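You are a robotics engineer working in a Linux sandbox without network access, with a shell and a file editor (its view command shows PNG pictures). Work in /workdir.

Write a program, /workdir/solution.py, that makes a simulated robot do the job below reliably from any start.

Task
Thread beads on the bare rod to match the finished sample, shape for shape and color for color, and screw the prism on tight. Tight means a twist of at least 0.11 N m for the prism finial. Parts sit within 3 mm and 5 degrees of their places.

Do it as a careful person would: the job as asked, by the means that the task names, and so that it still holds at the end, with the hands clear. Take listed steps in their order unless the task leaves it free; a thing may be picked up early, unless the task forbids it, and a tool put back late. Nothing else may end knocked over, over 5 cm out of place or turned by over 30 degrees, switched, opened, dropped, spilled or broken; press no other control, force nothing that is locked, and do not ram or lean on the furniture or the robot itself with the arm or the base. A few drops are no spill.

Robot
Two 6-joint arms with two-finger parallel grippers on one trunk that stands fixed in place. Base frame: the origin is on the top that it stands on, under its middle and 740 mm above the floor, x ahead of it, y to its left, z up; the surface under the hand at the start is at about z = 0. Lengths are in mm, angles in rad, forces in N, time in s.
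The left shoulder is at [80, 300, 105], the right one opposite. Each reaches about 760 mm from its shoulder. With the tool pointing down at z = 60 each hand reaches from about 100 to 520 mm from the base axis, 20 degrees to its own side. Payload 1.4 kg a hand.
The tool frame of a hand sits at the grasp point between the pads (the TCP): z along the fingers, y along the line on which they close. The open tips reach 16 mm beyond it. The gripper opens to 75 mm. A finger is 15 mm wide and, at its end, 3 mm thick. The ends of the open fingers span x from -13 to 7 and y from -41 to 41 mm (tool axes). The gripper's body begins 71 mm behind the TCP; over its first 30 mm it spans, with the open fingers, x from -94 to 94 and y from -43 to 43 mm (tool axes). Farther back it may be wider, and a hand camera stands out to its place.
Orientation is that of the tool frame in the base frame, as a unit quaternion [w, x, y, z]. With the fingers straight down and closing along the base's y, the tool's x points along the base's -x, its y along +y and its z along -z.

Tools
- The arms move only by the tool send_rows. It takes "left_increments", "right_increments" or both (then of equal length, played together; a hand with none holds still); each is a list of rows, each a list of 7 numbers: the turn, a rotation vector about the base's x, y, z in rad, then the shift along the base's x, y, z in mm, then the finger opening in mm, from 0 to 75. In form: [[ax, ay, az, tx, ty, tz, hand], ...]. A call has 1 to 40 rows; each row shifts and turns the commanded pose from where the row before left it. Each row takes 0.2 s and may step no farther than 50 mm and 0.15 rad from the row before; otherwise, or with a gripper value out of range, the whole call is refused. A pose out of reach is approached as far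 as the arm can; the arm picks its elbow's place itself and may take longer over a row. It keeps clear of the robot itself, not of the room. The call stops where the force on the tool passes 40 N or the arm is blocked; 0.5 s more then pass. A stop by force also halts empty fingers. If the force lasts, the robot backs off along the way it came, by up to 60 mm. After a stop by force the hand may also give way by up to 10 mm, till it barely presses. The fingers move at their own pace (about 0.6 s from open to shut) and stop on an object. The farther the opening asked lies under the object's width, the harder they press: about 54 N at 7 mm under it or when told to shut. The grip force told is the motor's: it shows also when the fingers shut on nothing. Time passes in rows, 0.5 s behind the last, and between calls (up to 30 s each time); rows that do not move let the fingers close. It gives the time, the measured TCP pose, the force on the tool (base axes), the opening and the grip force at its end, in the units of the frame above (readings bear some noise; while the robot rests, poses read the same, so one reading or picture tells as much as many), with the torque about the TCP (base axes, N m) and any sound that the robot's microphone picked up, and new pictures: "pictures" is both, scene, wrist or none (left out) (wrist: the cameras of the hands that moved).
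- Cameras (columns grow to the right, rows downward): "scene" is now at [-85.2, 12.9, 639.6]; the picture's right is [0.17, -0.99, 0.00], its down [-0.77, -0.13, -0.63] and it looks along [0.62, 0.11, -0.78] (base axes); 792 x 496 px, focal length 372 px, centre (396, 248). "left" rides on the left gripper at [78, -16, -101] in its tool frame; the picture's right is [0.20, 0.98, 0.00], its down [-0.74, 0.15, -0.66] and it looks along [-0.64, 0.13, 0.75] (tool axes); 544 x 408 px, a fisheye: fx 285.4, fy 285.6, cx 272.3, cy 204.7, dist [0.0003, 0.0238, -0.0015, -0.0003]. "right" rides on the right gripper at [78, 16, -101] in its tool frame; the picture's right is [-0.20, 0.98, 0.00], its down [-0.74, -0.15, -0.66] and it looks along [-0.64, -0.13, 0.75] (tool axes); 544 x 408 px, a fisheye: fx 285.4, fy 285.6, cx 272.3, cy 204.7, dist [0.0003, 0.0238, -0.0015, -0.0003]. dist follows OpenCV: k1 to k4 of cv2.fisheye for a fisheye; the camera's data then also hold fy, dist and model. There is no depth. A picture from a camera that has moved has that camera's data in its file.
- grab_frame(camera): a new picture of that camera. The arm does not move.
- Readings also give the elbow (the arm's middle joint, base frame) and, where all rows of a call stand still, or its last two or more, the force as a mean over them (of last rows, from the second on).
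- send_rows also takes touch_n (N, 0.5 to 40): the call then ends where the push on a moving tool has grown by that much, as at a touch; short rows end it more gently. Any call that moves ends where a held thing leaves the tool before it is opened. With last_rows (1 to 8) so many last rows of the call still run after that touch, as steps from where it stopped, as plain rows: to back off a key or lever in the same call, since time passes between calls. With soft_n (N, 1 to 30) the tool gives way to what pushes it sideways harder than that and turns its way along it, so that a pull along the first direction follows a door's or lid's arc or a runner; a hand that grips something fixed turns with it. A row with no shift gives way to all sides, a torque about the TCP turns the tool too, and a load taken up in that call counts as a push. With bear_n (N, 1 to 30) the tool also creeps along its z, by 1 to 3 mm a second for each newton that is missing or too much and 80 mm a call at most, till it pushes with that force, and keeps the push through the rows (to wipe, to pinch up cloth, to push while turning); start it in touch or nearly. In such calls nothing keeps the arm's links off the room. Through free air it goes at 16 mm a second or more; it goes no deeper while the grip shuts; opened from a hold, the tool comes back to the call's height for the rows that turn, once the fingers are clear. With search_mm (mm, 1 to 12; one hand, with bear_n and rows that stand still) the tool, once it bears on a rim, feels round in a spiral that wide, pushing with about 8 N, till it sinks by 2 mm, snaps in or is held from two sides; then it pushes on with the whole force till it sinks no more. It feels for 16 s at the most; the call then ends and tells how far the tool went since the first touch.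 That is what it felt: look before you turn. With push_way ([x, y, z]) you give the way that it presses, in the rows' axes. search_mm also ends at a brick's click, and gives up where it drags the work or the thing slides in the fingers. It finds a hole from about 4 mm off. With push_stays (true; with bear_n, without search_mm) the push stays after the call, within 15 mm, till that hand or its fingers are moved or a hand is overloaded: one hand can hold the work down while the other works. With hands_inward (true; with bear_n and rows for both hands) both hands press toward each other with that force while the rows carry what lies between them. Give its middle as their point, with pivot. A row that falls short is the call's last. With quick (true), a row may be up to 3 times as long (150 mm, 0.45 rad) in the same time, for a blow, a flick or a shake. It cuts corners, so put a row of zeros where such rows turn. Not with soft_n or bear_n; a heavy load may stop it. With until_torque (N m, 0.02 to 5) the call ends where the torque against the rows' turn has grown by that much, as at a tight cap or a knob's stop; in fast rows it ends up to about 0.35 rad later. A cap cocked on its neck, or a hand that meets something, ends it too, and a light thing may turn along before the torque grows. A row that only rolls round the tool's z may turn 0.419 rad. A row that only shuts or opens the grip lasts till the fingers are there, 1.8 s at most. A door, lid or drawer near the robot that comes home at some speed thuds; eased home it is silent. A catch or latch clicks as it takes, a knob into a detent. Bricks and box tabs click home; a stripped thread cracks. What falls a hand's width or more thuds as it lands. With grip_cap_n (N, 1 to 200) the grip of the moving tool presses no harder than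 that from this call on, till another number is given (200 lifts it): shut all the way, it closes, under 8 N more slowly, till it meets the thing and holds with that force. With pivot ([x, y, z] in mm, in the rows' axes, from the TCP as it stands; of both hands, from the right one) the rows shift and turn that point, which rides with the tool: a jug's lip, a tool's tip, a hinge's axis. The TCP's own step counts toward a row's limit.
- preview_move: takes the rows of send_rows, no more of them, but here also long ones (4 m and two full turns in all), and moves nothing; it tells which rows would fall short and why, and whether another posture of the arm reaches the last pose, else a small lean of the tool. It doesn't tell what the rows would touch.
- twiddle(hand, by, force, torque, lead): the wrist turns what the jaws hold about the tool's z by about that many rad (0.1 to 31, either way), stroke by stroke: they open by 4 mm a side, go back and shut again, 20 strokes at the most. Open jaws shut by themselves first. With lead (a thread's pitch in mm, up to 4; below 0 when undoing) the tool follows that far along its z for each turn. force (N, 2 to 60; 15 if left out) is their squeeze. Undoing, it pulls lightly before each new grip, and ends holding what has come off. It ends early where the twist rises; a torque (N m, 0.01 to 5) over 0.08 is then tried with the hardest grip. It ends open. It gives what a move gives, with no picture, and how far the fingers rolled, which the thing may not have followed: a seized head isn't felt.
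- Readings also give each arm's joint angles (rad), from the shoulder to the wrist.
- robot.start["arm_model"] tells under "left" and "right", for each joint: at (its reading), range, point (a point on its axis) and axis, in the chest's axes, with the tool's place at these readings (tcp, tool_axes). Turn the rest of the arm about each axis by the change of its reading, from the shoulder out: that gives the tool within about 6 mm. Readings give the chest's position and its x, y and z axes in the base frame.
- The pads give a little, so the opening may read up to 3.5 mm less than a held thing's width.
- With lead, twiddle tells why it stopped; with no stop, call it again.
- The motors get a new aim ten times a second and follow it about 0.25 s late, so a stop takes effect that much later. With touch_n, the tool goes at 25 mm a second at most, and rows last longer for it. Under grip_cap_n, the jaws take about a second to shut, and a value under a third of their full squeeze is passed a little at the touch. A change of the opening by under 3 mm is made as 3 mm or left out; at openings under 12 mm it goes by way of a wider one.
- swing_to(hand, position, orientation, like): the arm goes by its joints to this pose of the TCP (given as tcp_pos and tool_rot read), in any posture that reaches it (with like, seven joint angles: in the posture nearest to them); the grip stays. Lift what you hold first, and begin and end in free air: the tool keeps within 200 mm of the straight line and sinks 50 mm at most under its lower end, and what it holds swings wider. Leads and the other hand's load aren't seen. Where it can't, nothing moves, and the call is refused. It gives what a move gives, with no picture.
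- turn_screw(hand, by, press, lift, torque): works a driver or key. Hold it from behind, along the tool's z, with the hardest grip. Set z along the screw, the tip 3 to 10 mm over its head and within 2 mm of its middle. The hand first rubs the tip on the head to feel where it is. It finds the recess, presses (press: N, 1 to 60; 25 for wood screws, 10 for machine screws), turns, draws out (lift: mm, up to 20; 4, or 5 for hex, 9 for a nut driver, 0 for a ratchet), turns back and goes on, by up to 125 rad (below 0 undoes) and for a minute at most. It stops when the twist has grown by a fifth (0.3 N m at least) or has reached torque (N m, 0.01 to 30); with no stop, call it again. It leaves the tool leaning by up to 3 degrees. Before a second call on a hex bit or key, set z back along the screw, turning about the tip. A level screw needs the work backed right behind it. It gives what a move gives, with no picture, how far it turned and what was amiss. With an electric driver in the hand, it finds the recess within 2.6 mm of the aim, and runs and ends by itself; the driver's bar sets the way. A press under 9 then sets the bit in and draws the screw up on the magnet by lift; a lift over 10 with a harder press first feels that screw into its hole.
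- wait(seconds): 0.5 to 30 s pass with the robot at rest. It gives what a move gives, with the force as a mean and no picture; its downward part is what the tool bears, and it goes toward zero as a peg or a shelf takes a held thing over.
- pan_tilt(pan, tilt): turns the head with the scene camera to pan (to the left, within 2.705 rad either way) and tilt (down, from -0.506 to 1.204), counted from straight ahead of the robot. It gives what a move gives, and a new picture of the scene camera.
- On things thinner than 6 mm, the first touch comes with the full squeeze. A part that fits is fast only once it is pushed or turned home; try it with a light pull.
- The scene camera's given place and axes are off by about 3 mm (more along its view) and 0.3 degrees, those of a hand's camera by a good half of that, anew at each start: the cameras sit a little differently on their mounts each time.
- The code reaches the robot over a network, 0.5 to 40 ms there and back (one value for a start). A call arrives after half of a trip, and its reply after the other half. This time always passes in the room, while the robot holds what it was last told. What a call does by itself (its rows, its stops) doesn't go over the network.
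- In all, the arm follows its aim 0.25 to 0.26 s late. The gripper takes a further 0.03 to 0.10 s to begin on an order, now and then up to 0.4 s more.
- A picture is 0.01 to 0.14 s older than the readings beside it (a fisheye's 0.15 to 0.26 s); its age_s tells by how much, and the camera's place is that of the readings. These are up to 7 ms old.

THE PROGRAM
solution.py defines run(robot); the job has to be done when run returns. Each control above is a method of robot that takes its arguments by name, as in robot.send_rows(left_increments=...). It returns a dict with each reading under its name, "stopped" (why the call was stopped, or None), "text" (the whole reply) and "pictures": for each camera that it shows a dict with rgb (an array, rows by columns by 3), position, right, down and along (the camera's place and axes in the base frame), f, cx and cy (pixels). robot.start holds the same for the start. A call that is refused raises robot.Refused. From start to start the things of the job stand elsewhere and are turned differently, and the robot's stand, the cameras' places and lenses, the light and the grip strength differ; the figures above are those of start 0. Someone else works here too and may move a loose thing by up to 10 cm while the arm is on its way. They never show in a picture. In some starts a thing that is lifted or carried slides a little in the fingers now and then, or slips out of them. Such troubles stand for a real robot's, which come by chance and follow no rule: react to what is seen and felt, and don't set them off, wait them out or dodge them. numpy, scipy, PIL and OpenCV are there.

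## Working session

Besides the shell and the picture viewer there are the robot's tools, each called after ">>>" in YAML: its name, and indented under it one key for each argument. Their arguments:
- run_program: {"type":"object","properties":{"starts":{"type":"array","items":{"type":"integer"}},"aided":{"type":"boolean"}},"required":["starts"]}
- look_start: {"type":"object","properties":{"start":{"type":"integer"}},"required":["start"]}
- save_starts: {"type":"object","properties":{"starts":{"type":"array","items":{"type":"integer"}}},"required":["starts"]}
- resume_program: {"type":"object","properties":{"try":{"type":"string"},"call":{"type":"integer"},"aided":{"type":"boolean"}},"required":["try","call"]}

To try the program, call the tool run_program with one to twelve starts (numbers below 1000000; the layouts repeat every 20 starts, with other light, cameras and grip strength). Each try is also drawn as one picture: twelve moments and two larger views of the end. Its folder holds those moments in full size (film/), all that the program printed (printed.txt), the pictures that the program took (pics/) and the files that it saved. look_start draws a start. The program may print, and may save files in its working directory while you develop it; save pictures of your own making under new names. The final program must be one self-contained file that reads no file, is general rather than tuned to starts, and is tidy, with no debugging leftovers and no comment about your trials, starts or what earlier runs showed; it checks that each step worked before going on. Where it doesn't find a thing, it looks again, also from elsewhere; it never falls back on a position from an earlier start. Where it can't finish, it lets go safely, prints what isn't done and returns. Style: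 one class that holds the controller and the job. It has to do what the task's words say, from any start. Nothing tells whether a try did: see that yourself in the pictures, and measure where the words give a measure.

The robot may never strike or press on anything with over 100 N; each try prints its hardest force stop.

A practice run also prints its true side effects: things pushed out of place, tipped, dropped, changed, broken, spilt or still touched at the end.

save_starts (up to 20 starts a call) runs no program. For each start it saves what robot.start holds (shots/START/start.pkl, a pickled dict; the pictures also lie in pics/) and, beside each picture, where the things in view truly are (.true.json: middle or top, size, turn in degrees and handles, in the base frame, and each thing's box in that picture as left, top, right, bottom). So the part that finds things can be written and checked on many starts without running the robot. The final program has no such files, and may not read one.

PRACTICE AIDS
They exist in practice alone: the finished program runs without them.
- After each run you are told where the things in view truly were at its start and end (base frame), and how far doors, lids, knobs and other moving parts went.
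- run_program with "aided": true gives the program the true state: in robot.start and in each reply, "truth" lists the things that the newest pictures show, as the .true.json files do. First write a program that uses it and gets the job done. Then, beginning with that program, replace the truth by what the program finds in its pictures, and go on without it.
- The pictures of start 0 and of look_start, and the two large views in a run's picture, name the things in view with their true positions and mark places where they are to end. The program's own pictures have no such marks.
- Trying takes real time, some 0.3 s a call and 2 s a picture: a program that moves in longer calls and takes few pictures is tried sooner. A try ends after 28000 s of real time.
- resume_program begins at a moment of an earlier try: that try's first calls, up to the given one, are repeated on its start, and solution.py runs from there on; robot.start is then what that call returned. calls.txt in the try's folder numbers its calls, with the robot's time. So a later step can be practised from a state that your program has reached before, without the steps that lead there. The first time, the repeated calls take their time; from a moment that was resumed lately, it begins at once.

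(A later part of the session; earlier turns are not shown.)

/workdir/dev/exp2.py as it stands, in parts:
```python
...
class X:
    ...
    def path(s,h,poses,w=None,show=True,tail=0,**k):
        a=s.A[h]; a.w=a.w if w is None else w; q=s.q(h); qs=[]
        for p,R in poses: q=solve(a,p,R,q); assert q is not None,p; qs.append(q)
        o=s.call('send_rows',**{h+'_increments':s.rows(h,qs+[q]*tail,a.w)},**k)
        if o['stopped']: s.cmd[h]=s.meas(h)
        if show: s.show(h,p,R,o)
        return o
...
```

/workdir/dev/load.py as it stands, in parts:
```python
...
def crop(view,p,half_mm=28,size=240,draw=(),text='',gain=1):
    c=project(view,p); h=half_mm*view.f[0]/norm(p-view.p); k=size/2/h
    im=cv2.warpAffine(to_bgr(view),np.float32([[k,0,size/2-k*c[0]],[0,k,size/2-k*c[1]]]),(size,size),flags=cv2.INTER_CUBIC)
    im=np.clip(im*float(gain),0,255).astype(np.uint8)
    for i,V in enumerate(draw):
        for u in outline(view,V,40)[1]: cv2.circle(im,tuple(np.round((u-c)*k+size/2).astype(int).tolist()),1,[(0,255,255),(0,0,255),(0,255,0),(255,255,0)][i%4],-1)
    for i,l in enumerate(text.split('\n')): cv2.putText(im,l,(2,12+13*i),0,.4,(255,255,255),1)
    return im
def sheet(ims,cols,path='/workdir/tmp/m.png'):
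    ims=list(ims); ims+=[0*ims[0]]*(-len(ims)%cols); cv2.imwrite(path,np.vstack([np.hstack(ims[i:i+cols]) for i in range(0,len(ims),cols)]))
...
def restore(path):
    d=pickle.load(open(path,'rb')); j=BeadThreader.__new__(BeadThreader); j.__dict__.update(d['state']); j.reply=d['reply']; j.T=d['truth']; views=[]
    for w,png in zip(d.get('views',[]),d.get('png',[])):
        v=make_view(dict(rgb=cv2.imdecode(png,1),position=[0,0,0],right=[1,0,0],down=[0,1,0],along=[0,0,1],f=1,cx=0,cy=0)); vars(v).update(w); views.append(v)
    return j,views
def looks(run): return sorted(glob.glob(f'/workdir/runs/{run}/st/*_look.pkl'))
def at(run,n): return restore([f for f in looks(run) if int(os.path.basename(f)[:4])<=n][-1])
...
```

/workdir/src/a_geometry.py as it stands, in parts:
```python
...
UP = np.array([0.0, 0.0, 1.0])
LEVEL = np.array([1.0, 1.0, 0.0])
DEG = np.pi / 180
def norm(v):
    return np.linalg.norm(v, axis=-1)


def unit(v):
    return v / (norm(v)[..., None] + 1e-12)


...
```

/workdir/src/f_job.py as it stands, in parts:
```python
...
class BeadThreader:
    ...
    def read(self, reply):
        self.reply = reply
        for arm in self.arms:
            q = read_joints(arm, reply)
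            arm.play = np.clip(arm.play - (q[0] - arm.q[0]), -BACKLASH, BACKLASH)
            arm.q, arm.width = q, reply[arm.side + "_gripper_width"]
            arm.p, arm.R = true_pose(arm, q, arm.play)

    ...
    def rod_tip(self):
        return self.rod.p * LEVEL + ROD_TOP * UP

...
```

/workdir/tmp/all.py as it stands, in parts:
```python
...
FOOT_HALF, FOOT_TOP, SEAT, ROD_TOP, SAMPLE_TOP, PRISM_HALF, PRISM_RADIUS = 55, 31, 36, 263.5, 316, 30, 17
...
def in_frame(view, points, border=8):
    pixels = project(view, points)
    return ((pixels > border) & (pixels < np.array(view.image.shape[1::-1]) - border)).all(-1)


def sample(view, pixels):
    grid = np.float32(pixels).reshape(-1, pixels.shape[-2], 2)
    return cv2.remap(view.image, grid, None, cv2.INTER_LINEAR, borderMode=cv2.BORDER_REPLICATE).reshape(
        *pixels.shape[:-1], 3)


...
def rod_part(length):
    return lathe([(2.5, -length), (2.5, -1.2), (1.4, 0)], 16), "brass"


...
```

>>> run_program:
  starts: [0,2,3,4,6,7,8,13]
  aided: true

```text
start 0: the program ran to its end; ended at 1807 s after 1147 calls; force stops 0; side effects: none; picture: runs/020_start0/film.png
truly, at the start (base frame, mm): marble foot middle [257.0, 44.0, 132.0], turned -72.0 degrees; flat onyx bead middle [380.0, 85.0, 7.0], turned 124.0 degrees; round amethyst bead middle [120.0, 86.0, 14.0], turned 9.0 degrees; flat moonstone bead middle [227.0, -191.0, 7.0], turned 5.0 degrees; faceted lapis bead middle [334.0, 191.0, 13.0], turned -133.0 degrees; cube amber bead middle [313.0, 325.0, 11.0], turned -66.0 degrees; barrel jade bead middle [412.0, 11.0, 13.0], turned -16.0 degrees; flat moonstone bead middle [362.0, 396.0, 7.0], turned -143.0 degrees; round rose quartz bead middle [305.0, -187.0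, 14.0], turned 129.0 degrees; cube lapis bead middle [409.0, 184.0, 11.0], turned 44.0 degrees; faceted amethyst bead middle [474.0, -91.0, 13.0], turned -76.0 degrees; prism finial middle [144.0, 17.0, 17.0], turned -102.0 degrees; square post middle [342.0, -420.0, 14.0], turned 4.0 degrees; medium ring cone middle [262.0, -355.0, 34.0], turned -90.0 degrees; bangle bar middle [422.0, -460.0, 23.0], turned -88.0 degrees; barrel amber bead middle [273.0, 189.0, 13.0], turned -53.0 degrees
truly, at the end (base frame, mm): marble foot middle [254.0, 46.0, 132.0], turned -76.0 degrees; flat onyx bead middle [254.0, 46.0, 43.0], turned 127.0 degrees; round amethyst bead middle [254.0, 46.0, 64.0], turned -43.0 degrees; flat moonstone bead middle [254.0, 46.0, 172.0], turned 25.0 degrees; faceted lapis bead middle [254.0, 46.0, 104.0], turned -167.0 degrees; cube amber bead middle [254.0, 46.0, 128.0], turned -100.0 degrees; barrel jade bead middle [254.0, 46.0, 152.0], turned -8.0 degrees; flat moonstone bead middle [254.0, 46.0, 84.0], turned 120.0 degrees; round rose quartz bead middle [254.0, 46.0, 193.0], turned 126.0 degrees; cube lapis bead middle [254.0, 46.0, 217.0], turned -7.0 degrees; faceted amethyst bead middle [254.0, 46.0, 241.0], turned -53.0 degrees; prism finial middle [190.0, -178.0, 16.0], turned -166.0 degrees; tall ring cone middle [192.0, -460.0, 42.0], turned -90.0 degrees; short ring cone middle [262.0, -490.0, 26.0], turned -90.0 degrees; short ring cone middle [267.0, -422.0, 26.0], turned -90.0 degrees; medium ring cone middle [192.0, -390.0, 34.0], turned -90.0 degrees
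The sample, from the bottom: the flat black bead, the round violet bead, the flat white bead, the faceted blue bead, the cube amber bead, the barrel green bead, the flat white bead, the round pink bead, the cube blue bead, the faceted violet bead
A setback: the rod is not where it stood.
A setback: the rod is not where it stood.
A setback: the prism would not go on the rod.
A setback: the prism would not go on the rod.
A setback: the rod is not where it stood.
A setback: the rod is not where it stood.
A setback: the prism does not show in the fingers.
A setback: the prism would not go on the rod.
Stopped, because the prism would not go on the rod. Not done: the prism.

start 2: the program ran to its end; ended at 1694 s after 636 calls; force stops 0; side effects: none; picture: runs/020_start2/film.png
truly, at the start (base frame, mm): marble foot middle [345.0, -16.0, 132.0], turned -90.0 degrees; flat onyx bead middle [201.0, -186.0, 7.0], turned 83.0 degrees; round amethyst bead middle [145.0, 108.0, 14.0], turned -71.0 degrees; flat moonstone bead middle [273.0, -118.0, 7.0], turned 79.0 degrees; faceted lapis bead middle [253.0, 123.0, 13.0], turned 8.0 degrees; cube amber bead middle [260.0, 323.0, 11.0], turned -97.0 degrees; barrel jade bead middle [534.0, 6.0, 13.0], turned 109.0 degrees; flat moonstone bead middle [267.0, 258.0, 7.0], turned 131.0 degrees; round rose quartz bead middle [378.0, -203.0, 14.0], turned -142.0 degrees; cube lapis bead middle [166.0, 193.0, 11.0], turned -87.0 degrees; faceted amethyst bead middle [441.0, 19.0, 13.0], turned 33.0 degrees; prism finial middle [108.0, 6.0, 17.0], turned -160.0 degrees; finished sample middle [526.0, 208.0, 158.0], turned -60.0 degrees; medium ring cone middle [312.0, -405.0, 34.0], turned -90.0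 degrees; barrel amber bead middle [323.0, 139.0, 13.0], turned -53.0 degrees; square post middle [392.0, -470.0, 14.0], turned 4.0 degrees
truly, at the end (base frame, mm): marble foot middle [345.0, -16.0, 132.0], turned -90.0 degrees; flat onyx bead middle [345.0, -16.0, 43.0], turned 110.0 degrees; round amethyst bead middle [344.0, -16.0, 90.0], turned -131.0 degrees; flat moonstone bead middle [273.0, -118.0, 7.0], turned 79.0 degrees; faceted lapis bead middle [253.0, 123.0, 13.0], turned 8.0 degrees; cube amber bead middle [260.0, 323.0, 11.0], turned -97.0 degrees; barrel jade bead middle [534.0, 6.0, 13.0], turned 109.0 degrees; flat moonstone bead middle [267.0, 258.0, 7.0], turned 131.0 degrees; round rose quartz bead middle [378.0, -203.0, 14.0], turned -142.0 degrees; cube lapis bead middle [166.0, 193.0, 11.0], turned -87.0 degrees; faceted amethyst bead middle [345.0, -16.0, 63.0], turned -20.0 degrees; prism finial middle [108.0, 6.0, 17.0], turned -160.0 degrees; tall ring cone middle [242.0, -510.0, 42.0], turned -90.0 degrees; short ring cone middle [312.0, -540.0, 26.0], turned -90.0 degrees
The sample, from the bottom: the flat black bead, the faceted violet bead, the cube violet bead, the flat blue bead, the cube amber bead, the cube green bead, the cube green bead, the round pink bead, the flat blue bead, the flat blue bead, the flat violet bead
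A setback: no hand can get at the faceted violet bead.
A setback: no hand can get at the faceted violet bead.
A setback: no hand can get at the cube blue bead.
A setback: no hand can get at the cube blue bead.
A setback: no hand can get at the cube blue bead.
A setback: no hand can get at the cube blue bead.
A setback: no hand can get at the cube blue bead.
A setback: no hand can get at the cube blue bead.
A setback: no hand can get at the cube blue bead.
A setback: no hand can get at the cube blue bead.
A setback: no hand can get at the cube blue bead.
A setback: no hand can get at the cube blue bead.
A setback: no hand can get at the cube blue bead.
A setback: no hand can get at the cube blue bead.
A setback: no hand can get at the cube blue bead.
A setback: no hand can get at the cube blue bead.
Stopped, because no hand can get at the cube blue bead. Not done: the flat blue bead, the cube amber bead, the cube green bead, the cube green bead, the round pink bead, the flat blue bead, the flat blue bead, the flat violet bead, the prism.

start 3: the program ran to its end; ended at 529 s after 255 calls; force stops 0; side effects: none; picture: runs/020_start3/film.png
truly, at the start (base frame, mm): marble foot middle [148.0, -76.0, 132.0], turned -122.0 degrees; flat onyx bead middle [297.0, -125.0, 7.0], turned -151.0 degrees; round amethyst bead middle [400.0, -21.0, 14.0], turned -104.0 degrees; flat moonstone bead middle [336.0, -192.0, 7.0], turned 161.0 degrees; faceted lapis bead middle [283.0, -52.0, 13.0], turned -147.0 degrees; cube amber bead middle [214.0, 136.0, 11.0], turned 67.0 degrees; barrel jade bead middle [215.0, -225.0, 13.0], turned -120.0 degrees; flat moonstone bead middle [358.0, 108.0, 7.0], turned 10.0 degrees; round rose quartz bead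 middle [318.0, -439.0, 14.0], turned -131.0 degrees; cube lapis bead middle [147.0, 166.0, 11.0], turned -18.0 degrees; faceted amethyst bead middle [361.0, -117.0, 13.0], turned 29.0 degrees; prism finial middle [307.0, -310.0, 17.0], turned 31.0 degrees; round jade bead middle [404.0, -218.0, 14.0], turned -154.0 degrees; finished sample middle [487.0, 93.0, 158.0], turned -70.0 degrees; medium ring cone middle [312.0, -505.0, 34.0], turned -90.0 degrees; supply carton middle [657.0, 340.0, 40.0], turned -86.0 degrees
truly, at the end (base frame, mm): marble foot middle [148.0, -76.0, 132.0], turned -122.0 degrees; flat onyx bead middle [477.0, 311.0, 7.0], turned -19.0 degrees; round amethyst bead middle [400.0, -21.0, 14.0], turned -104.0 degrees; flat moonstone bead middle [336.0, -192.0, 7.0], turned 161.0 degrees; faceted lapis bead middle [283.0, -52.0, 13.0], turned -147.0 degrees; cube amber bead middle [214.0, 136.0, 11.0], turned 67.0 degrees; barrel jade bead middle [215.0, -225.0, 13.0], turned -120.0 degrees; flat moonstone bead middle [358.0, 108.0, 7.0], turned 10.0 degrees; round rose quartz bead middle [318.0, -439.0, 14.0], turned -131.0 degrees; cube lapis bead middle [147.0, 166.0, 11.0], turned -18.0 degrees; faceted amethyst bead middle [361.0, -117.0, 13.0], turned 29.0 degrees; prism finial middle [307.0, -310.0, 17.0], turned 31.0 degrees; tall ring cone middle [242.0, -610.0, 42.0], turned -90.0 degrees; medium ring cone middle [242.0, -540.0, 34.0], turned -90.0 degrees; short ring cone middle [312.0, -640.0, 26.0], turned -90.0 degrees; short ring cone middle [317.0, -572.0, 26.0], turned -90.0 degrees
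The sample, from the bottom: the flat black bead, the round violet bead, the flat white bead, the faceted blue bead, the cube amber bead, the barrel green bead, the flat white bead, the round pink bead, the cube blue bead, the faceted violet bead
A setback: there is no place to watch the rod from.
A setback: there is no place to watch the rod from.
A setback: there is no place to watch the rod from.
A setback: the flat black bead left the fingers.
A setback: there is no place to watch the rod from.
A setback: there is no place to watch the rod from.
A setback: there is no place to watch the rod from.
A setback: there is no place to watch the rod from.
A setback: there is no place to watch the rod from.
A setback: there is no place to watch the rod from.
Stopped, because there is no place to watch the rod from. Not done: the flat black bead, the round violet bead, the flat white bead, the faceted blue bead, the cube amber bead, the barrel green bead, the flat white bead, the round pink bead, the cube blue bead, the faceted violet bead, the prism.

start 4: the program ran to its end; ended at 2098 s after 1292 calls; force stops 0; side effects: stone bead was pushed out of place; picture: runs/020_start4/film.png
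truly, at the start (base frame, mm): marble foot middle [290.0, -175.0, 132.0], turned 107.0 degrees; flat onyx bead middle [410.0, -40.0, 7.0], turned 56.0 degrees; round amethyst bead middle [439.0, 22.0, 14.0], turned 81.0 degrees; flat moonstone bead middle [293.0, -295.0, 7.0], turned -119.0 degrees; faceted lapis bead middle [222.0, -68.0, 13.0], turned -173.0 degrees; cube amber bead middle [304.0, 114.0, 11.0], turned 74.0 degrees; barrel jade bead middle [409.0, -123.0, 13.0], turned -3.0 degrees; flat moonstone bead middle [92.0, 158.0, 7.0], turned 125.0 degrees; round rose quartz bead middle [287.0, -366.0, 14.0], turned 112.0 degrees; cube lapis bead middle [298.0, 186.0, 11.0], turned -75.0 degrees; faceted amethyst bead middle [119.0, -97.0, 13.0], turned 128.0 degrees; prism finial middle [382.0, -298.0, 17.0], turned -167.0 degrees; round jade bead middle [404.0, -218.0, 14.0], turned -154.0 degrees; medium ring cone middle [312.0, -505.0, 34.0], turned -90.0 degrees; supply carton middle [657.0, 340.0, 40.0], turned -86.0 degrees; barrel amber bead middle [323.0, 39.0, 13.0], turned -53.0 degrees
truly, at the end (base frame, mm): marble foot middle [333.0, -192.0, 132.0], turned -171.0 degrees; flat onyx bead middle [333.0, -192.0, 43.0], turned 157.0 degrees; round amethyst bead middle [333.0, -192.0, 64.0], turned 177.0 degrees; flat moonstone bead middle [333.0, -192.0, 85.0], turned -72.0 degrees; faceted lapis bead middle [333.0, -191.0, 105.0], turned -139.0 degrees; cube amber bead middle [333.0, -191.0, 128.0], turned 153.0 degrees; barrel jade bead middle [333.0, -191.0, 152.0], turned -1.0 degrees; flat moonstone bead middle [333.0, -191.0, 172.0], turned 134.0 degrees; round rose quartz bead middle [333.0, -191.0, 193.0], turned 172.0 degrees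; cube lapis bead middle [333.0, -191.0, 218.0], turned -27.0 degrees; faceted amethyst bead middle [333.0, -192.0, 241.0], turned -139.0 degrees; prism finial middle [333.0, -192.0, 284.0], turned -165.0 degrees; medium ring cone middle [312.0, -505.0, 34.0], turned -90.0 degrees; square post middle [392.0, -570.0, 14.0], turned 4.0 degrees
The sample, from the bottom: the flat black bead, the round violet bead, the flat white bead, the faceted blue bead, the cube amber bead, the barrel green bead, the flat white bead, the round pink bead, the cube blue bead, the faceted violet bead
A setback: the flat white bead left the fingers.
Done: the beads match the sample and the prism is screwed on tight.

start 6: the program ran to its end; ended at 2283 s after 1607 calls; force stops 0; side effects: none; picture: runs/020_start6/film.png
truly, at the start (base frame, mm): marble foot middle [267.0, 48.0, 132.0], turned -73.0 degrees; flat onyx bead middle [221.0, 223.0, 7.0], turned -78.0 degrees; round amethyst bead middle [166.0, -66.0, 14.0], turned -88.0 degrees; flat moonstone bead middle [310.0, -194.0, 7.0], turned -38.0 degrees; faceted lapis bead middle [539.0, 293.0, 13.0], turned -50.0 degrees; cube amber bead middle [500.0, 10.0, 11.0], turned -179.0 degrees; barrel jade bead middle [422.0, 44.0, 13.0], turned -103.0 degrees; flat moonstone bead middle [159.0, 184.0, 7.0], turned 8.0 degrees; round rose quartz bead middle [324.0, -70.0, 14.0], turned 155.0 degrees; cube lapis bead middle [234.0, -87.0, 11.0], turned -43.0 degrees; faceted amethyst bead middle [107.0, -165.0, 13.0], turned -80.0 degrees; prism finial middle [415.0, -138.0, 17.0], turned -24.0 degrees; medium ring cone middle [312.0, -355.0, 34.0], turned -90.0 degrees; square post middle [392.0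, -420.0, 14.0], turned 4.0 degrees; barrel amber bead middle [323.0, 189.0, 13.0], turned -53.0 degrees; short ring cone middle [317.0, -422.0, 26.0], turned -90.0 degrees
truly, at the end (base frame, mm): marble foot middle [267.0, 48.0, 132.0], turned -72.0 degrees; flat onyx bead middle [267.0, 47.0, 43.0], turned -88.0 degrees; round amethyst bead middle [267.0, 48.0, 64.0], turned -68.0 degrees; flat moonstone bead middle [267.0, 48.0, 84.0], turned -52.0 degrees; faceted lapis bead middle [267.0, 47.0, 104.0], turned -163.0 degrees; cube amber bead middle [266.0, 48.0, 128.0], turned 84.0 degrees; barrel jade bead middle [267.0, 48.0, 152.0], turned -91.0 degrees; flat moonstone bead middle [267.0, 48.0, 172.0], turned -11.0 degrees; round rose quartz bead middle [267.0, 48.0, 193.0], turned 169.0 degrees; cube lapis bead middle [267.0, 48.0, 217.0], turned -81.0 degrees; faceted amethyst bead middle [267.0, 48.0, 241.0], turned -27.0 degrees; prism finial middle [212.0, -274.0, 16.0], turned 146.0 degrees; tall ring cone middle [242.0, -460.0, 42.0], turned -90.0 degrees; short ring cone middle [312.0, -490.0, 26.0], turned -90.0 degrees; medium ring cone middle [242.0, -390.0, 34.0], turned -90.0 degrees
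The sample, from the bottom: the flat black bead, the round violet bead, the flat white bead, the faceted blue bead, the cube amber bead, the barrel green bead, the flat white bead, the round pink bead, the cube blue bead, the faceted violet bead
A setback: the flat white bead left the fingers.
A setback: the fingers did not get hold of the cube amber bead.
A setback: the prism would not go on the rod.
A setback: the prism would not go on the rod.
A setback: the prism would not go on the rod.
A setback: the prism would not go on the rod.
A setback: the prism would not go on the rod.
A setback: the prism would not go on the rod.
A setback: the prism would not go on the rod.
A setback: the prism would not go on the rod.
A setback: the prism would not go on the rod.
A setback: the rod is not where it stood.
Stopped, because the rod is not where it stood. Not done: the prism.

start 7: the program ran to its end; ended at 1043 s after 468 calls; force stops 0; side effects: none; picture: runs/020_start7/film.png
truly, at the start (base frame, mm): marble foot middle [356.0, 71.0, 132.0], turned 160.0 degrees; flat onyx bead middle [290.0, -169.0, 7.0], turned -101.0 degrees; round amethyst bead middle [71.0, 161.0, 14.0], turned -165.0 degrees; flat moonstone bead middle [203.0, -82.0, 7.0], turned -5.0 degrees; cube amber bead middle [412.0, 301.0, 11.0], turned 50.0 degrees; barrel jade bead middle [360.0, -210.0, 13.0], turned 63.0 degrees; flat moonstone bead middle [215.0, 33.0, 7.0], turned 118.0 degrees; round rose quartz bead middle [235.0, 270.0, 14.0], turned 147.0 degrees; cube lapis bead middle [150.0, 169.0, 11.0], turned -175.0 degrees; faceted amethyst bead middle [92.0, 2.0, 13.0], turned 123.0 degrees; prism finial middle [80.0, 83.0, 17.0], turned -152.0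 degrees; square post middle [342.0, -420.0, 14.0], turned 4.0 degrees; medium ring cone middle [262.0, -355.0, 34.0], turned -90.0 degrees; barrel amber bead middle [273.0, 189.0, 13.0], turned -53.0 degrees; bangle bar middle [422.0, -460.0, 23.0], turned -88.0 degrees; short ring cone middle [267.0, -422.0, 26.0], turned -90.0 degrees
truly, at the end (base frame, mm): marble foot middle [356.0, 71.0, 132.0], turned 160.0 degrees; flat onyx bead middle [357.0, 71.0, 43.0], turned -59.0 degrees; round amethyst bead middle [356.0, 71.0, 64.0], turned 113.0 degrees; flat moonstone bead middle [356.0, 71.0, 85.0], turned 32.0 degrees; faceted lapis bead middle [163.0, 382.0, 13.0], turned -171.0 degrees; cube amber bead middle [412.0, 301.0, 11.0], turned 50.0 degrees; barrel jade bead middle [360.0, -210.0, 13.0], turned 63.0 degrees; flat moonstone bead middle [356.0, 71.0, 99.0], turned 167.0 degrees; round rose quartz bead middle [235.0, 270.0, 14.0], turned 147.0 degrees; cube lapis bead middle [150.0, 169.0, 11.0], turned -175.0 degrees; faceted amethyst bead middle [92.0, 2.0, 13.0], turned 123.0 degrees; prism finial middle [80.0, 83.0, 17.0], turned -152.0 degrees; tall ring cone middle [192.0, -460.0, 42.0], turned -90.0 degrees; short ring cone middle [262.0, -490.0, 26.0], turned -90.0 degrees
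solution.py:532: RuntimeWarning: invalid value encountered in arccos
  model, tilt = SHAPES[shape], np.arccos(abs(axis[2]))
The sample, from the bottom: the flat black bead, the round violet bead, the flat white bead, the flat white bead, the flat white bead, the flat white bead, the flat white bead, the flat white bead, the flat white bead, the cube pink bead, the cube pink bead, the cube blue bead, the flat violet bead
A setback: the next piece was not found.
A setback: the next piece was not found.
A setback: the next piece was not found.
A setback: the next piece was not found.
A setback: the next piece was not found.
A setback: the next piece was not found.
A setback: the next piece was not found.
A setback: the next piece was not found.
A setback: the next piece was not found.
A setback: the next piece was not found.
A setback: the next piece was not found.
A setback: the next piece was not found.
A setback: the next piece was not found.
A setback: the next piece was not found.
Stopped, because the next piece was not found. Not done: the flat white bead, the flat white bead, the flat white bead, the flat white bead, the flat white bead, the cube pink bead, the cube pink bead, the cube blue bead, the flat violet bead, the prism.

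start 8: the program ran to its end; ended at 757 s after 305 calls; force stops 0; side effects: none; picture: runs/020_start8/film.png
truly, at the start (base frame, mm): marble foot middle [373.0, 61.0, 132.0], turned 127.0 degrees; flat onyx bead middle [332.0, -142.0, 7.0], turned 48.0 degrees; round amethyst bead middle [242.0, 104.0, 14.0], turned -98.0 degrees; flat moonstone bead middle [357.0, -217.0, 7.0], turned 103.0 degrees; faceted lapis bead middle [187.0, 78.0, 13.0], turned 171.0 degrees; cube amber bead middle [357.0, 350.0, 11.0], turned 12.0 degrees; barrel jade bead middle [517.0, 24.0, 13.0], turned -49.0 degrees; flat moonstone bead middle [261.0, 221.0, 7.0], turned 101.0 degrees; round rose quartz bead middle [212.0, -186.0, 14.0], turned -148.0 degrees; cube lapis bead middle [400.0, 269.0, 11.0], turned 19.0 degrees; faceted amethyst bead middle [130.0, -35.0, 13.0], turned -125.0 degrees; prism finial middle [111.0, 45.0, 17.0], turned 89.0 degrees; medium ring cone middle [312.0, -355.0, 34.0], turned -90.0 degrees; finished sample middle [526.0, 240.0, 158.0], turned -61.0 degrees; square post middle [392.0, -420.0, 14.0], turned 4.0 degrees; barrel amber bead middle [323.0, 189.0, 13.0], turned -53.0 degrees
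truly, at the end (base frame, mm): marble foot middle [373.0, 61.0, 132.0], turned 127.0 degrees; flat onyx bead middle [374.0, 61.0, 43.0], turned 76.0 degrees; round amethyst bead middle [242.0, 104.0, 14.0], turned -98.0 degrees; flat moonstone bead middle [357.0, -217.0, 7.0], turned 103.0 degrees; faceted lapis bead middle [187.0, 78.0, 13.0], turned 171.0 degrees; cube amber bead middle [357.0, 350.0, 11.0], turned 12.0 degrees; barrel jade bead middle [517.0, 24.0, 13.0], turned -49.0 degrees; flat moonstone bead middle [261.0, 221.0, 7.0], turned 101.0 degrees; round rose quartz bead middle [212.0, -186.0, 14.0], turned -148.0 degrees; cube lapis bead middle [400.0, 269.0, 11.0], turned 19.0 degrees; faceted amethyst bead middle [130.0, -35.0, 13.0], turned -125.0 degrees; prism finial middle [111.0, 45.0, 17.0], turned 89.0 degrees; tall ring cone middle [242.0, -460.0, 42.0], turned -90.0 degrees; short ring cone middle [312.0, -490.0, 26.0], turned -90.0 degrees
The sample, from the bottom: the flat black bead, the flat black bead, the cube violet bead, the flat white bead, the flat white bead, the flat white bead, the flat white bead, the flat white bead, the flat white bead, the flat white bead, the flat white bead, the flat white bead, the flat white bead, the flat black bead, the flat white bead
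A setback: the next piece was not found.
A setback: the next piece was not found.
A setback: the next piece was not found.
A setback: the next piece was not found.
A setback: the next piece was not found.
A setback: the next piece was not found.
A setback: the next piece was not found.
A setback: the next piece was not found.
A setback: the next piece was not found.
A setback: the next piece was not found.
A setback: the next piece was not found.
A setback: the next piece was not found.
A setback: the next piece was not found.
A setback: the next piece was not found.
Stopped, because the next piece was not found. Not done: the flat black bead, the cube violet bead, the flat white bead, the flat white bead, the flat white bead, the flat white bead, the flat white bead, the flat white bead, the flat white bead, the flat white bead, the flat white bead, the flat white bead, the flat black bead, the flat white bead, the prism.

start 13: the program ran to its end; ended at 1516 s after 924 calls; force stops 0; side effects: none; picture: runs/020_start13/film.png
truly, at the start (base frame, mm): marble foot middle [347.0, 4.0, 132.0], turned -68.0 degrees; flat onyx bead middle [185.0, 51.0, 7.0], turned -51.0 degrees; round amethyst bead middle [236.0, 133.0, 14.0], turned -32.0 degrees; flat moonstone bead middle [205.0, -130.0, 7.0], turned 59.0 degrees; faceted lapis bead middle [475.0, 82.0, 13.0], turned 167.0 degrees; cube amber bead middle [468.0, 145.0, 11.0], turned 53.0 degrees; barrel jade bead middle [245.0, -38.0, 13.0], turned -10.0 degrees; flat moonstone bead middle [364.0, 210.0, 7.0], turned -98.0 degrees; round rose quartz bead middle [119.0, -13.0, 14.0], turned 101.0 degrees; cube lapis bead middle [136.0, 197.0, 11.0], turned 31.0 degrees; faceted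 amethyst bead middle [539.0, -73.0, 13.0], turned -84.0 degrees; prism finial middle [130.0, -163.0, 17.0], turned -85.0 degrees; medium ring cone middle [312.0, -405.0, 34.0], turned -90.0 degrees; barrel amber bead middle [323.0, 139.0, 13.0], turned -53.0 degrees; square post middle [392.0, -470.0, 14.0], turned 4.0 degrees; round jade bead middle [404.0, -118.0, 14.0], turned -154.0 degrees
truly, at the end (base frame, mm): marble foot middle [351.0, 4.0, 132.0], turned -65.0 degrees; flat onyx bead middle [351.0, 4.0, 43.0], turned -75.0 degrees; round amethyst bead middle [351.0, 4.0, 64.0], turned -63.0 degrees; flat moonstone bead middle [351.0, 4.0, 172.0], turned 94.0 degrees; faceted lapis bead middle [351.0, 4.0, 104.0], turned -156.0 degrees; cube amber bead middle [351.0, 4.0, 128.0], turned 91.0 degrees; barrel jade bead middle [351.0, 4.0, 152.0], turned 7.0 degrees; flat moonstone bead middle [351.0, 4.0, 84.0], turned -61.0 degrees; round rose quartz bead middle [351.0, 4.0, 193.0], turned 124.0 degrees; cube lapis bead middle [351.0, 4.0, 217.0], turned -99.0 degrees; faceted amethyst bead middle [351.0, 4.0, 241.0], turned 152.0 degrees; prism finial middle [608.0, 337.0, 16.0], turned 71.0 degrees; tall ring cone middle [242.0, -510.0, 42.0], turned -90.0 degrees; short ring cone middle [312.0, -540.0, 26.0], turned -90.0 degrees; medium ring cone middle [242.0, -440.0, 34.0], turned -90.0 degrees; short ring cone middle [317.0, -472.0, 26.0], turned -90.0 degrees
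The sample, from the bottom: the flat black bead, the round violet bead, the flat white bead, the faceted blue bead, the cube amber bead, the barrel green bead, the flat white bead, the round pink bead, the cube blue bead, the faceted violet bead
A setback: the fingers did not get hold of the cube blue bead.
A setback: the fingers did not get hold of the cube blue bead.
A setback: the fingers did not get hold of the cube blue bead.
A setback: the cube blue bead left the fingers.
A setback: the faceted violet bead left the fingers.
A setback: the rod is not where it stood.
A setback: the right arm found no free way.
A setback: the right arm found no free way.
A setback: the right arm found no free way.
A setback: the right arm found no free way.
A setback: the prism would not go on the rod.
A setback: no hand can get at the prism.
A setback: no hand can get at the prism.
A setback: no hand can get at the prism.
A setback: no hand can get at the prism.
A setback: no hand can get at the prism.
A setback: no hand can get at the prism.
Stopped, because no hand can get at the prism. Not done: the prism.
```

```bash
cd /workdir && cat > tmp/s1.py <<'E'
exec(open('dev/load.py').read())
ims=[]
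for run in sys.argv[1:]:
    m=sorted(glob.glob(f'runs/{run}/st/*_mark.pkl'))[0]; J,_=restore(m); n=int(os.path.basename(m)[:4])
    print(run,'sample',J.sample.p,[t['centre'] for t in J.T.get('finished sample',[])],len(J.sample.sights),'rod',J.rod.p,J.T['marble foot'][0]['centre'])
    row=[]
    for f in looks(run):
        if int(os.path.basename(f)[:4])>n: break
        j,(v,)=restore(f)
        if j.sample is not None: print('  ',os.path.basename(f)[:4],v.camera.side,v.p.round(),j.sample.p.round(1),len(j.sample.sights),end=';')
        if v.camera.side!='scene' and abs(v.R[2,2])<.8 and in_frame(v,J.sample.p+100*UP,100): row.append(crop(v,J.sample.p+120*UP,170,300,draw=[rod_part(230)[0]+J.sample.p*LEVEL+ROD_TOP*UP],text=os.path.basename(f)[:4]+v.camera.side)[:,75:225])
    print(); ims+=(row[-8:]+[np.zeros((300,150,3),np.uint8)]*8)[:8]
sheet(ims,8)
E
python3 tmp/s1.py 020_start2 020_start7 020_start8 | cut -c1-1900
```

```text
020_start2 sample [557.24 213.9   31.  ] [[526.0, 208.0, 158.0]] 1 rod [349.01 -13.54  31.  ] [345.0, -16.0, 132.0]
   0010 left [182. 338. 232.] [526.8 208.6  31. ] 1;   0013 left [240. 285. 243.] [526.7 209.7  31. ] 2;   0016 left [ 23. 125. 209.] [526.1 210.6  31. ] 2;   0019 left [123. 232. 209.] [526.3 210.7  31. ] 3;   0021 scene [-90.  -1. 634.] [526.4 210.9  31. ] 4;   0024 left [128. 311. 222.] [525.9 210.8  31. ] 4;   0027 left [211.  78. 336.] [525.8 210.8  31. ] 5;   0029 scene [-91.  -1. 634.] [525.8 210.7  31. ] 6;   0032 left [221. 237. 361.] [525.9 210.6  31. ] 6;   0035 left [191. 186. 363.] [526.2 210.6  31. ] 6;   0038 left [383. 317.  63.] [526.5 210.7  31. ] 7;   0041 left [339. 190. 141.] [525.2 210.2  31. ] 8;   0044 left [354. 173. 224.] [525.1 210.2  31. ] 8;   0048 right [ 251. -219.  274.] [525.1 210.2  31. ] 8;   0051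 right [  17. -134.  243.] [527.4 209.7  31. ] 9;   0054 right [  62. -238.  222.] [528.  210.4  31. ] 10;   0057 right [ 148. -364.  190.] [528.1 211.8  31. ] 11;   0059 scene [-89.  -1. 636.] [528.6 211.6  31. ] 12;   0062 right [ 303. -117.  255.] [528.6 211.6  31. ] 12;   0065 right [200. -75. 323.] [529.  211.2  31. ] 12;   0067 scene [-89.  -1. 634.] [529.1 211.1  31. ] 13;   0070 right [ 277. -156.  341.] [529.3 211.   31. ] 13;   0073 right [ 138. -177.  350.] [529.5 211.1  31. ] 14;   0076 right [342. 197.  67.] [529.7 211.2  31. ] 14;   0079 right [348. 149. 145.] [557.2 213.9  31. ] 1;   0082 right [421.  52. 228.] [557.2 213.9  31. ] 1;
020_start7 sample [570.85 153.46  31.  ] [[567.0, 131.0, 158.0]] 1 rod [356.34  70.6   31.  ] [356.0, 71.0, 132.0]
   0010 left [240. 320. 215.] [574.7 134.2  31. ] 1;   0013 left [187. 269. 261.] [566.4 130.6  31. ] 2;   0016 left [214. 403. 171.] [563.7 130.   31. ] 3;   0019 left [156.  87. 204.] [565.2 131.3  31. ] 4;   0021 scene [-90.  -1. 631.] [568.  131.1  31. ] 5;   0024 left [ -3. 226. 226.] [567.8 131.3  31. ] 5;   0027 left [200. 121. 345.] [565.8 131.5  31. ] 6;   0029 scene [-89.  -1. 629.] [565.3 131.2  31. ] 7;   0032 left [301. 222. 343.] [565.2 131.2  31. ] 7;   0035 left [194. 245. 335.] [565.7 131.2  31. ] 7;   0038 left [478. 308.  96.] [566.5 131.1  31. ] 7;   0041 left [484. 294. 143.] [565.7 131.1  31. ] 8;   0044 left [421.  26. 221.] [565.7 131.1  31. ] 8;   0048 right [  36. -114.  260.] [565.6 131.1  31. ] 8;   0051 right [ 235. -280.  172.] [568.2 129.5  31. ] 8;   0054 right [ 165. -184.  253.] [568.3 130.2  31. ] 9;   0057 right [ 37. 162. 249.] [568.4 130.3  31. ] 9;   0059 scene [-88.  -2. 629.] [568.4 130.2  31. ] 9;   0062 right [ 103. -227.  250.] [568.6 130.1  31. ] 9;   0065 right [205. -62.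 359.] [566.5 139.9  31. ] 1;   0067 scene [-88.  -2. 630.] [569.6 136.6  31. ] 1;   0070 right [117.  -7. 338.] [568.7 131.   31. ] 1;   0073 right [ 303. -128.  339.] [568.6 131.1  31. ] 1;   0076 right [499. -36.  74.] [568.6 131.1  31. ] 1;   0079 right [446.  18. 137.] [570.8 153.4  31. ] 1;   0082 right [456.  25. 231.] [570.8 153.4  31. ] 1;
020_start8 sample [529.11 287.99  31.  ] [[526.0, 240.0, 158.0]] 1 rod [376.01  62.92  31.  ] [373.0, 61.0, 132.0]
   0009 left [ 34. 194. 247.] [532.9 243.6  31. ] 1;   0012 left [212. 357. 233.] [530.7 242.9  31. ] 1;   0015 left [135. 298. 261.] [528. 240.  31.] 2;   0018 left [188. 206. 229.] [527.4 240.6  31. ] 3;   0020 scene [-89.   1. 629.] [527.  241.4  31. ] 3;   0023 left [ 73. -66. 228.] [527.  241.4  31. ] 3;   0026 left [199.  30. 307.] [527.6 241.9  31. ] 4;   0028 scene [-89.   0. 628.] [527.5 241.8  31. ] 4;   0031 left [286. 227. 344.] [527.6 241.9  31. ] 4;   0034 left [220. 108. 355.] [527.9 241.9  31. ] 4;   0037 left [362. 172.  73.] [527.9 241.7  31. ] 5;   0040 left [420. 387. 141.] [527.6 241.9  31. ] 6;   0043 left [356. 190. 221.] [527.  241.8  31. ] 6;   0047 right [ 169. -201.  214.] [526.9 241.9  31. ] 6;   0050 right [ 31. 105. 206.] [528.2 241.7  31. ] 6;   0053 right [ 381. -223.  177.] [528.2 242.2  31. ] 6;   0056 right [ 84. -45. 259.] [528.6 243.1  31. ] 7;   0058 scene [-88.   1. 627.] [528.8 243.2  31. ] 8;   0061 right [ 212. -369.  221.] [528.9 243.2  31. ] 8;   0064 right [ 258. -104.  342.] [528.5 242.8  31. ] 9;   0066 scene [-88.   1. 628.] [528.5 242.8  31. ] 10;   0069 right [214.  28. 311.] [528.5 242.8  31. ] 10;   0072 right [ 278. -141.  325.] [528.5 242.9  31. ] 10;   0075 right [486.  64.  72.] [528.6 242.9  31. ] 10;   0078 right [328. 170. 151.] [529.1 288.   31. ] 1;   0081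 right [323. 128. 217.] [529.1 288.   31. ] 1;
```

View /workdir/tmp/m.png

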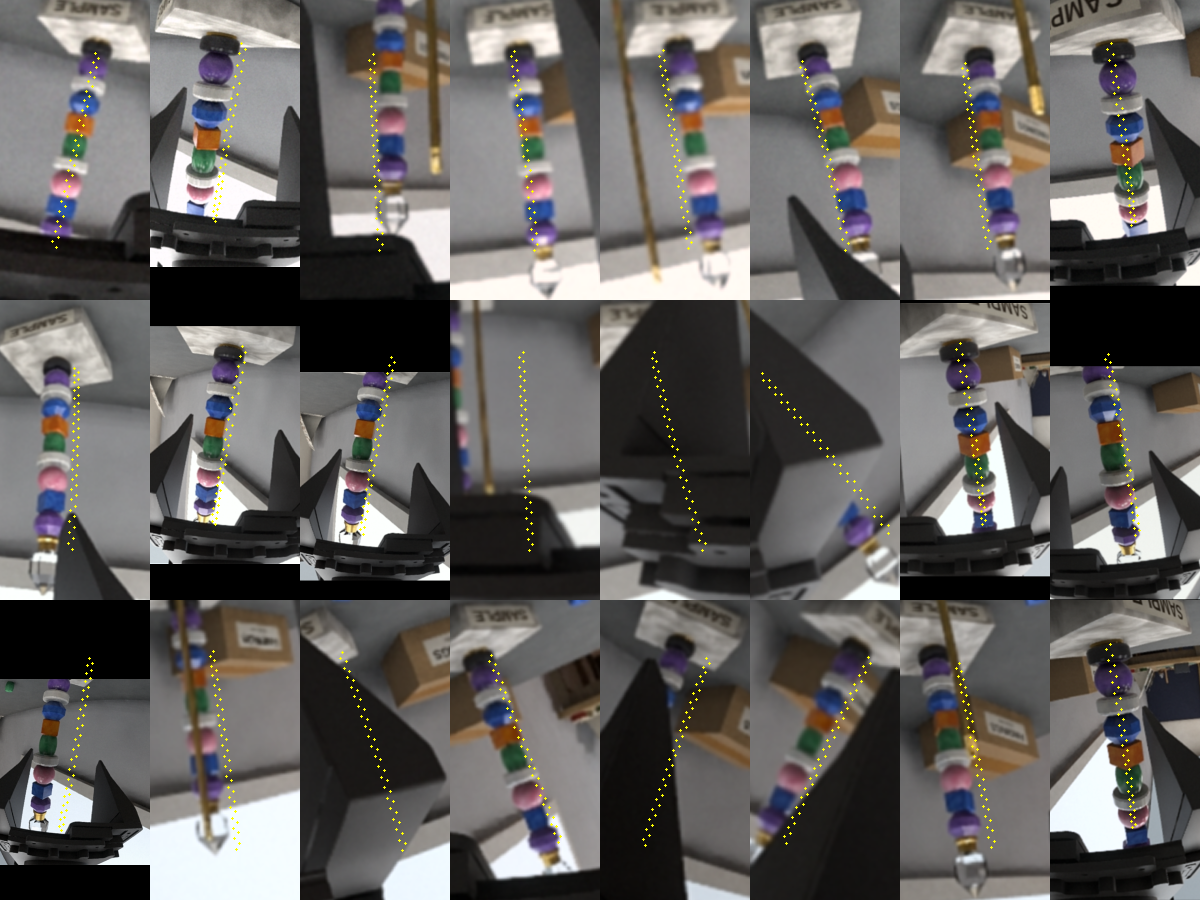

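```bash
cd /workdir && for s in 0 6; do echo "## $s"; awk '/MOUNTED 10/{f=1} f' runs/020_start$s/out.txt | grep -v "survey\|settle" | head -32 | cut -c1-170; done; echo "## 4";  awk '/MOUNTED 10/{f=1} f' runs/020_start4/out.txt | grep -v "survey\|settle" | head -14 | cut -c1-170
```

```text
## 0
[525] MOUNTED 10
[532] APPROACH the prism [143.5  17.8  16. ] tilt 90 right lean 7 merit 13.8 
[539] TAKEN width 33.0 32.0 [-0.1  0.   6.1]
  [544] !! measure_rod: the rod is not where it stood
  [550] !! measure_rod: the rod is not where it stood
[561] PUT [ 271.5 -117.2   16. ]
[567] APPROACH the prism [ 276.5 -122.4   16. ] tilt 90 right lean -7 merit 13.6 
[574] TAKEN width 30.9 32.0 [ 0.1 -0.   6.2]
[578]   rod [257.   47.  260.3] [ 2.6  1.8 -3.2] [array([0.3, 0. , 0.2])] m [0.46]
[583]   rod [254.6  45.2 261. ] [ 0.1 -0.  -2.5] [array([0.8, 1.3, 0.1]), array([-0.1,  0.2,  1.3])] m [0.58, 0.52]
[583]   load [ 0.1 -0.9  6.7] [1.7 0.8 0. ] end [252.3  42.7 269.8] m 0.63
[597] ENTER False [ 0.6 -0.  -2.8] h 61
[601]   rod [254.3  45.2 261.5] [-0.3 -0.   0.5] [array([1.5, 2.1, 0.4]), array([-0.3,  0.3,  2.6])] m [0.58, 0.59]
[601]   load [-0.1 -1.4  7.4] [ 2.4 -0.   0. ] end [254.8  45.7 266.7] m 0.39
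[615] ENTER False [ 0.6  0.4 -3.1] h 61
[619]   rod [263.5  44.3 267. ] [ 9.2 -0.8  5.5] [array([-0.9,  0.9, -0.6]), array([-1.4, -0.9,  2.4])] m [0.33, 0.4]
[619]   load [1.3 0.7 6.2] [0.6 1.1 0. ] end [252.1  44.1 259.2] m 0.45
[629] ENTER True [-0.  -0.5 -4.4] h 61
[632]   load [1.3 0.4 6. ] [ 0.4 -0.6  0. ] end [263.3  43.8 262.7] m 0.4
  [633] TEXT ['heard: thud']
[637]   SHOWS False 0.21
[640]   SHOWS False 0.25
[647] APPROACH the prism [628.7 324.4  16. ] tilt 90 left lean 38 merit 7.5 relay
[656] TAKEN width 31.1 32.0 [-0.7  0.   6. ]
[663] PUT [ 185.4 -173.1   16. ]
[669] APPROACH the prism [ 188. -177.   16.] tilt 90 right lean -22 merit 13.4 
[677] TAKEN width 31.2 32.0 [-0.4  0.   6.3]
[682]   rod [254.9  44.9 259.7] [ 0.5 -0.2 -3.8] [array([-0., -0.,  0.])] m [0.6]
[687]   rod [253.7  45.4 259.8] [-0.6  0.2 -3.7] [array([0.2, 0.3, 0.1]), array([ 0. ,  0. , -0.4])] m [0.57, 0.52]
[687]   load [-1.5 -0.7  6.3] [-0.5  1.8  0. ] end [255.   42.9 275.5] m 0.46
[696] ENTER False [ 0.8 -0.5 -1.2] h 61
[700]   rod [256.6  49.1 260.8] [2.9 3.7 0.9] [array([-0.1,  0.9,  0.8]), array([-0.6,  1. , -4. ])] m [0.4, 0.4]
## 6
[589] MOUNTED 10
[596] APPROACH the prism [ 414.  -139.2   16. ] tilt 90 right lean -22 merit 7.1 
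[604] TAKEN width 33.1 32.0 [ 1.2 -0.   5.3]
[607]   rod [267.3  44.3 261. ] [ 0.4 -2.1 -2.5] [array([0.1, 0.1, 0.1])] m [0.47]
[612]   rod [268.2  46.8 260.1] [ 1.3  0.5 -3.4] [array([0.6, 0.7, 0.6]), array([-0.3,  0.1, -0.5])] m [0.49, 0.61]
[612]   load [1.2 0.2 5.5] [-0.7  2.1  0. ] end [266.5  43.6 267.6] m 0.75
[625] ENTER False [-0.4 -0.1 -0.9] h 59
[629]   rod [268.3  46.8 260.7] [ 0.1 -0.1  0.6] [array([0.9, 1.1, 0.4]), array([-0.1, -0.1, -0.5])] m [0.38, 0.53]
[629]   load [1.3 0.2 6.3] [0.2 0.4 0. ] end [269.1  48.8 271.9] m 0.75
[638] ENTER False [-0.2 -0.5  1.2] h 59
[642]   rod [267.8  47.1 260.2] [-0.5  0.3 -0.5] [array([0.6, 0.9, 0.8]), array([-0.2,  0.1, -0.6])] m [0.49, 0.57]
[642]   load [0.9 0.4 6.6] [-0.3 -0.5  0. ] end [268.7  48.4 271.4] m 0.73
[650] ENTER False [ 0.4  0.3 -1.5] h 59
[654]   rod [270.7  45.4 265.6] [ 2.9 -1.7  5.5] [array([ 0. ,  0.2, -0.1]), array([-2.5, -3. ,  0.2])] m [0.36, 0.53]
[654]   load [3.1 0.9 2.5] [-0.5 -0.4  0. ] end [265.   44.1 259.4] m 0.64
[663] ENTER False [ 0.3  0.8 -2.4] h 59
[667]   rod [267.6  47.2 260.5] [-3.1  1.8 -5.2] [array([0.2, 0.2, 1.1]), array([-0.2,  0. , -0.6])] m [0.49, 0.55]
[667]   load [0.9 0.6 5.6] [-0.5  0.9  0. ] end [271.7  46.5 276.1] m 0.7
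[678] ENTER False [-0.2 -0.6  1.3] h 59
[682]   rod [267.3  47.4 260.3] [-0.3  0.1 -0.1] [array([0.6, 0.7, 0.2]), array([-0.2,  0.1, -0.6])] m [0.52, 0.55]
[682]   load [1.5 0.5 6.2] [ 0.2 -0.6  0. ] end [267.9  48.5 271.5] m 0.72
[693] ENTER False [-0.4 -0.1  0.9] h 59
  [695] !! thread: the prism would not go on the rod
[702]   rod [265.   44.1 262. ] [-1.9 -2.3 -1.5] [array([0. , 0. , 0.2])] m [0.5]
[707]   rod [267.5  46.9 260.8] [ 0.6  0.6 -2.7] [array([ 1.4,  1.4, -0.3]), array([-0.2,  0. , -0.4])] m [0.43, 0.59]
[707]   load [2.2 0.6 5.2] [-1.6 -1.3  0. ] end [264.6  44.  276.2] m 0.57
[721] ENTER False [-0.6 -0.8 -2.7] h 54
[725]   rod [269.1  45.4 265. ] [ 1.6 -1.5  4.2] [array([ 0. ,  0.7, -0.2]), array([ 1.6,  3. , -0.8])] m [0.39, 0.52]
[725]   load [0.5 0.2 9.1] [0.5 0.6 0. ] end [268.6  49.6 258.9] m 0.76
[735] ENTER False [ 0.5  0.6 -3.4] h 54
[739]   rod [267.1  47.1 260.8] [-2.   1.6 -4.2] [array([0.8, 0.8, 0.4]), array([-0.2,  0. , -0.3])] m [0.41, 0.57]
[739]   load [1.4 0.5 5.4] [-0.8 -1.3  0. ] end [265.3  40.7 276.5] m 0.69
## 4
[532] MOUNTED 10
[539] APPROACH the prism [ 379.  -299.8   16. ] tilt 90 right lean -7 merit 12.4 
[546] TAKEN width 33.0 32.0 [-0.1 -0.   5.7]
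[549]   rod [ 288.6 -176.6  260.3] [ 1.2  0.2 -3.2] [array([ 0., -0.,  0.])] m [0.45]
[554]   rod [ 287.4 -177.1  260.9] [ 0.  -0.4 -2.6] [array([ 1.3, -0.1,  0.1]), array([-0.1, -0.3,  0.7])] m [0.7, 0.49]
[554]   load [-0.8  0.1  4.9] [1.3 0.5 0. ] end [ 284.1 -176.5  272.8] m 0.57
[565] ENTER False [ 0.2  0.2 -2.8] h 3
[569]   rod [ 287.5 -177.   261.6] [0.1 0.2 0.7] [array([ 2.1, -0.2,  0.3]), array([-0.1,  0.5,  2.9])] m [0.62, 0.55]
[569]   load [-0.5  0.1  4.7] [-0.2 -0.5  0. ] end [ 287.8 -176.1  268.9] m 0.52
[573] ENTER True [-0.5 -0.3 -3.5] h 3
[576]   load [-0.5  0.4  4.5] [-0.8  0.6  0. ] end [ 287.1 -177.3  258. ] m 0.53
[581]   SHOWS True 0.8
[581] MOUNTED 11
[585] STROKES left 70.0 [ -14.5  -24.5  -34.5  -44.5  -54.5  -64.5  -74.5  -84.5  -94.5 -104.5 -114.5]
```

```bash
cd /workdir && cat > tmp/s2.py <<'E'
exec(open('dev/load.py').read())
ims=[]
for run,ns in (('020_start0',(544,583,601,619)),('020_start6',(612,629,654)),('020_start4',(554,576))):
    for n in ns:
        j,V=at(run,n)
        for v in V: ims.append(crop(v,j.rod_tip()+3*UP,25,240,text=f'{run[-2:]} {n} {v.camera.side} {norm(v.p-j.rod_tip()):.0f} el{np.arcsin(unit(v.p-j.rod_tip())[2])/DEG:.0f}',gain=1.2))
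sheet(ims,6)
E
python3 tmp/s2.py
```

```text
(no output)
```

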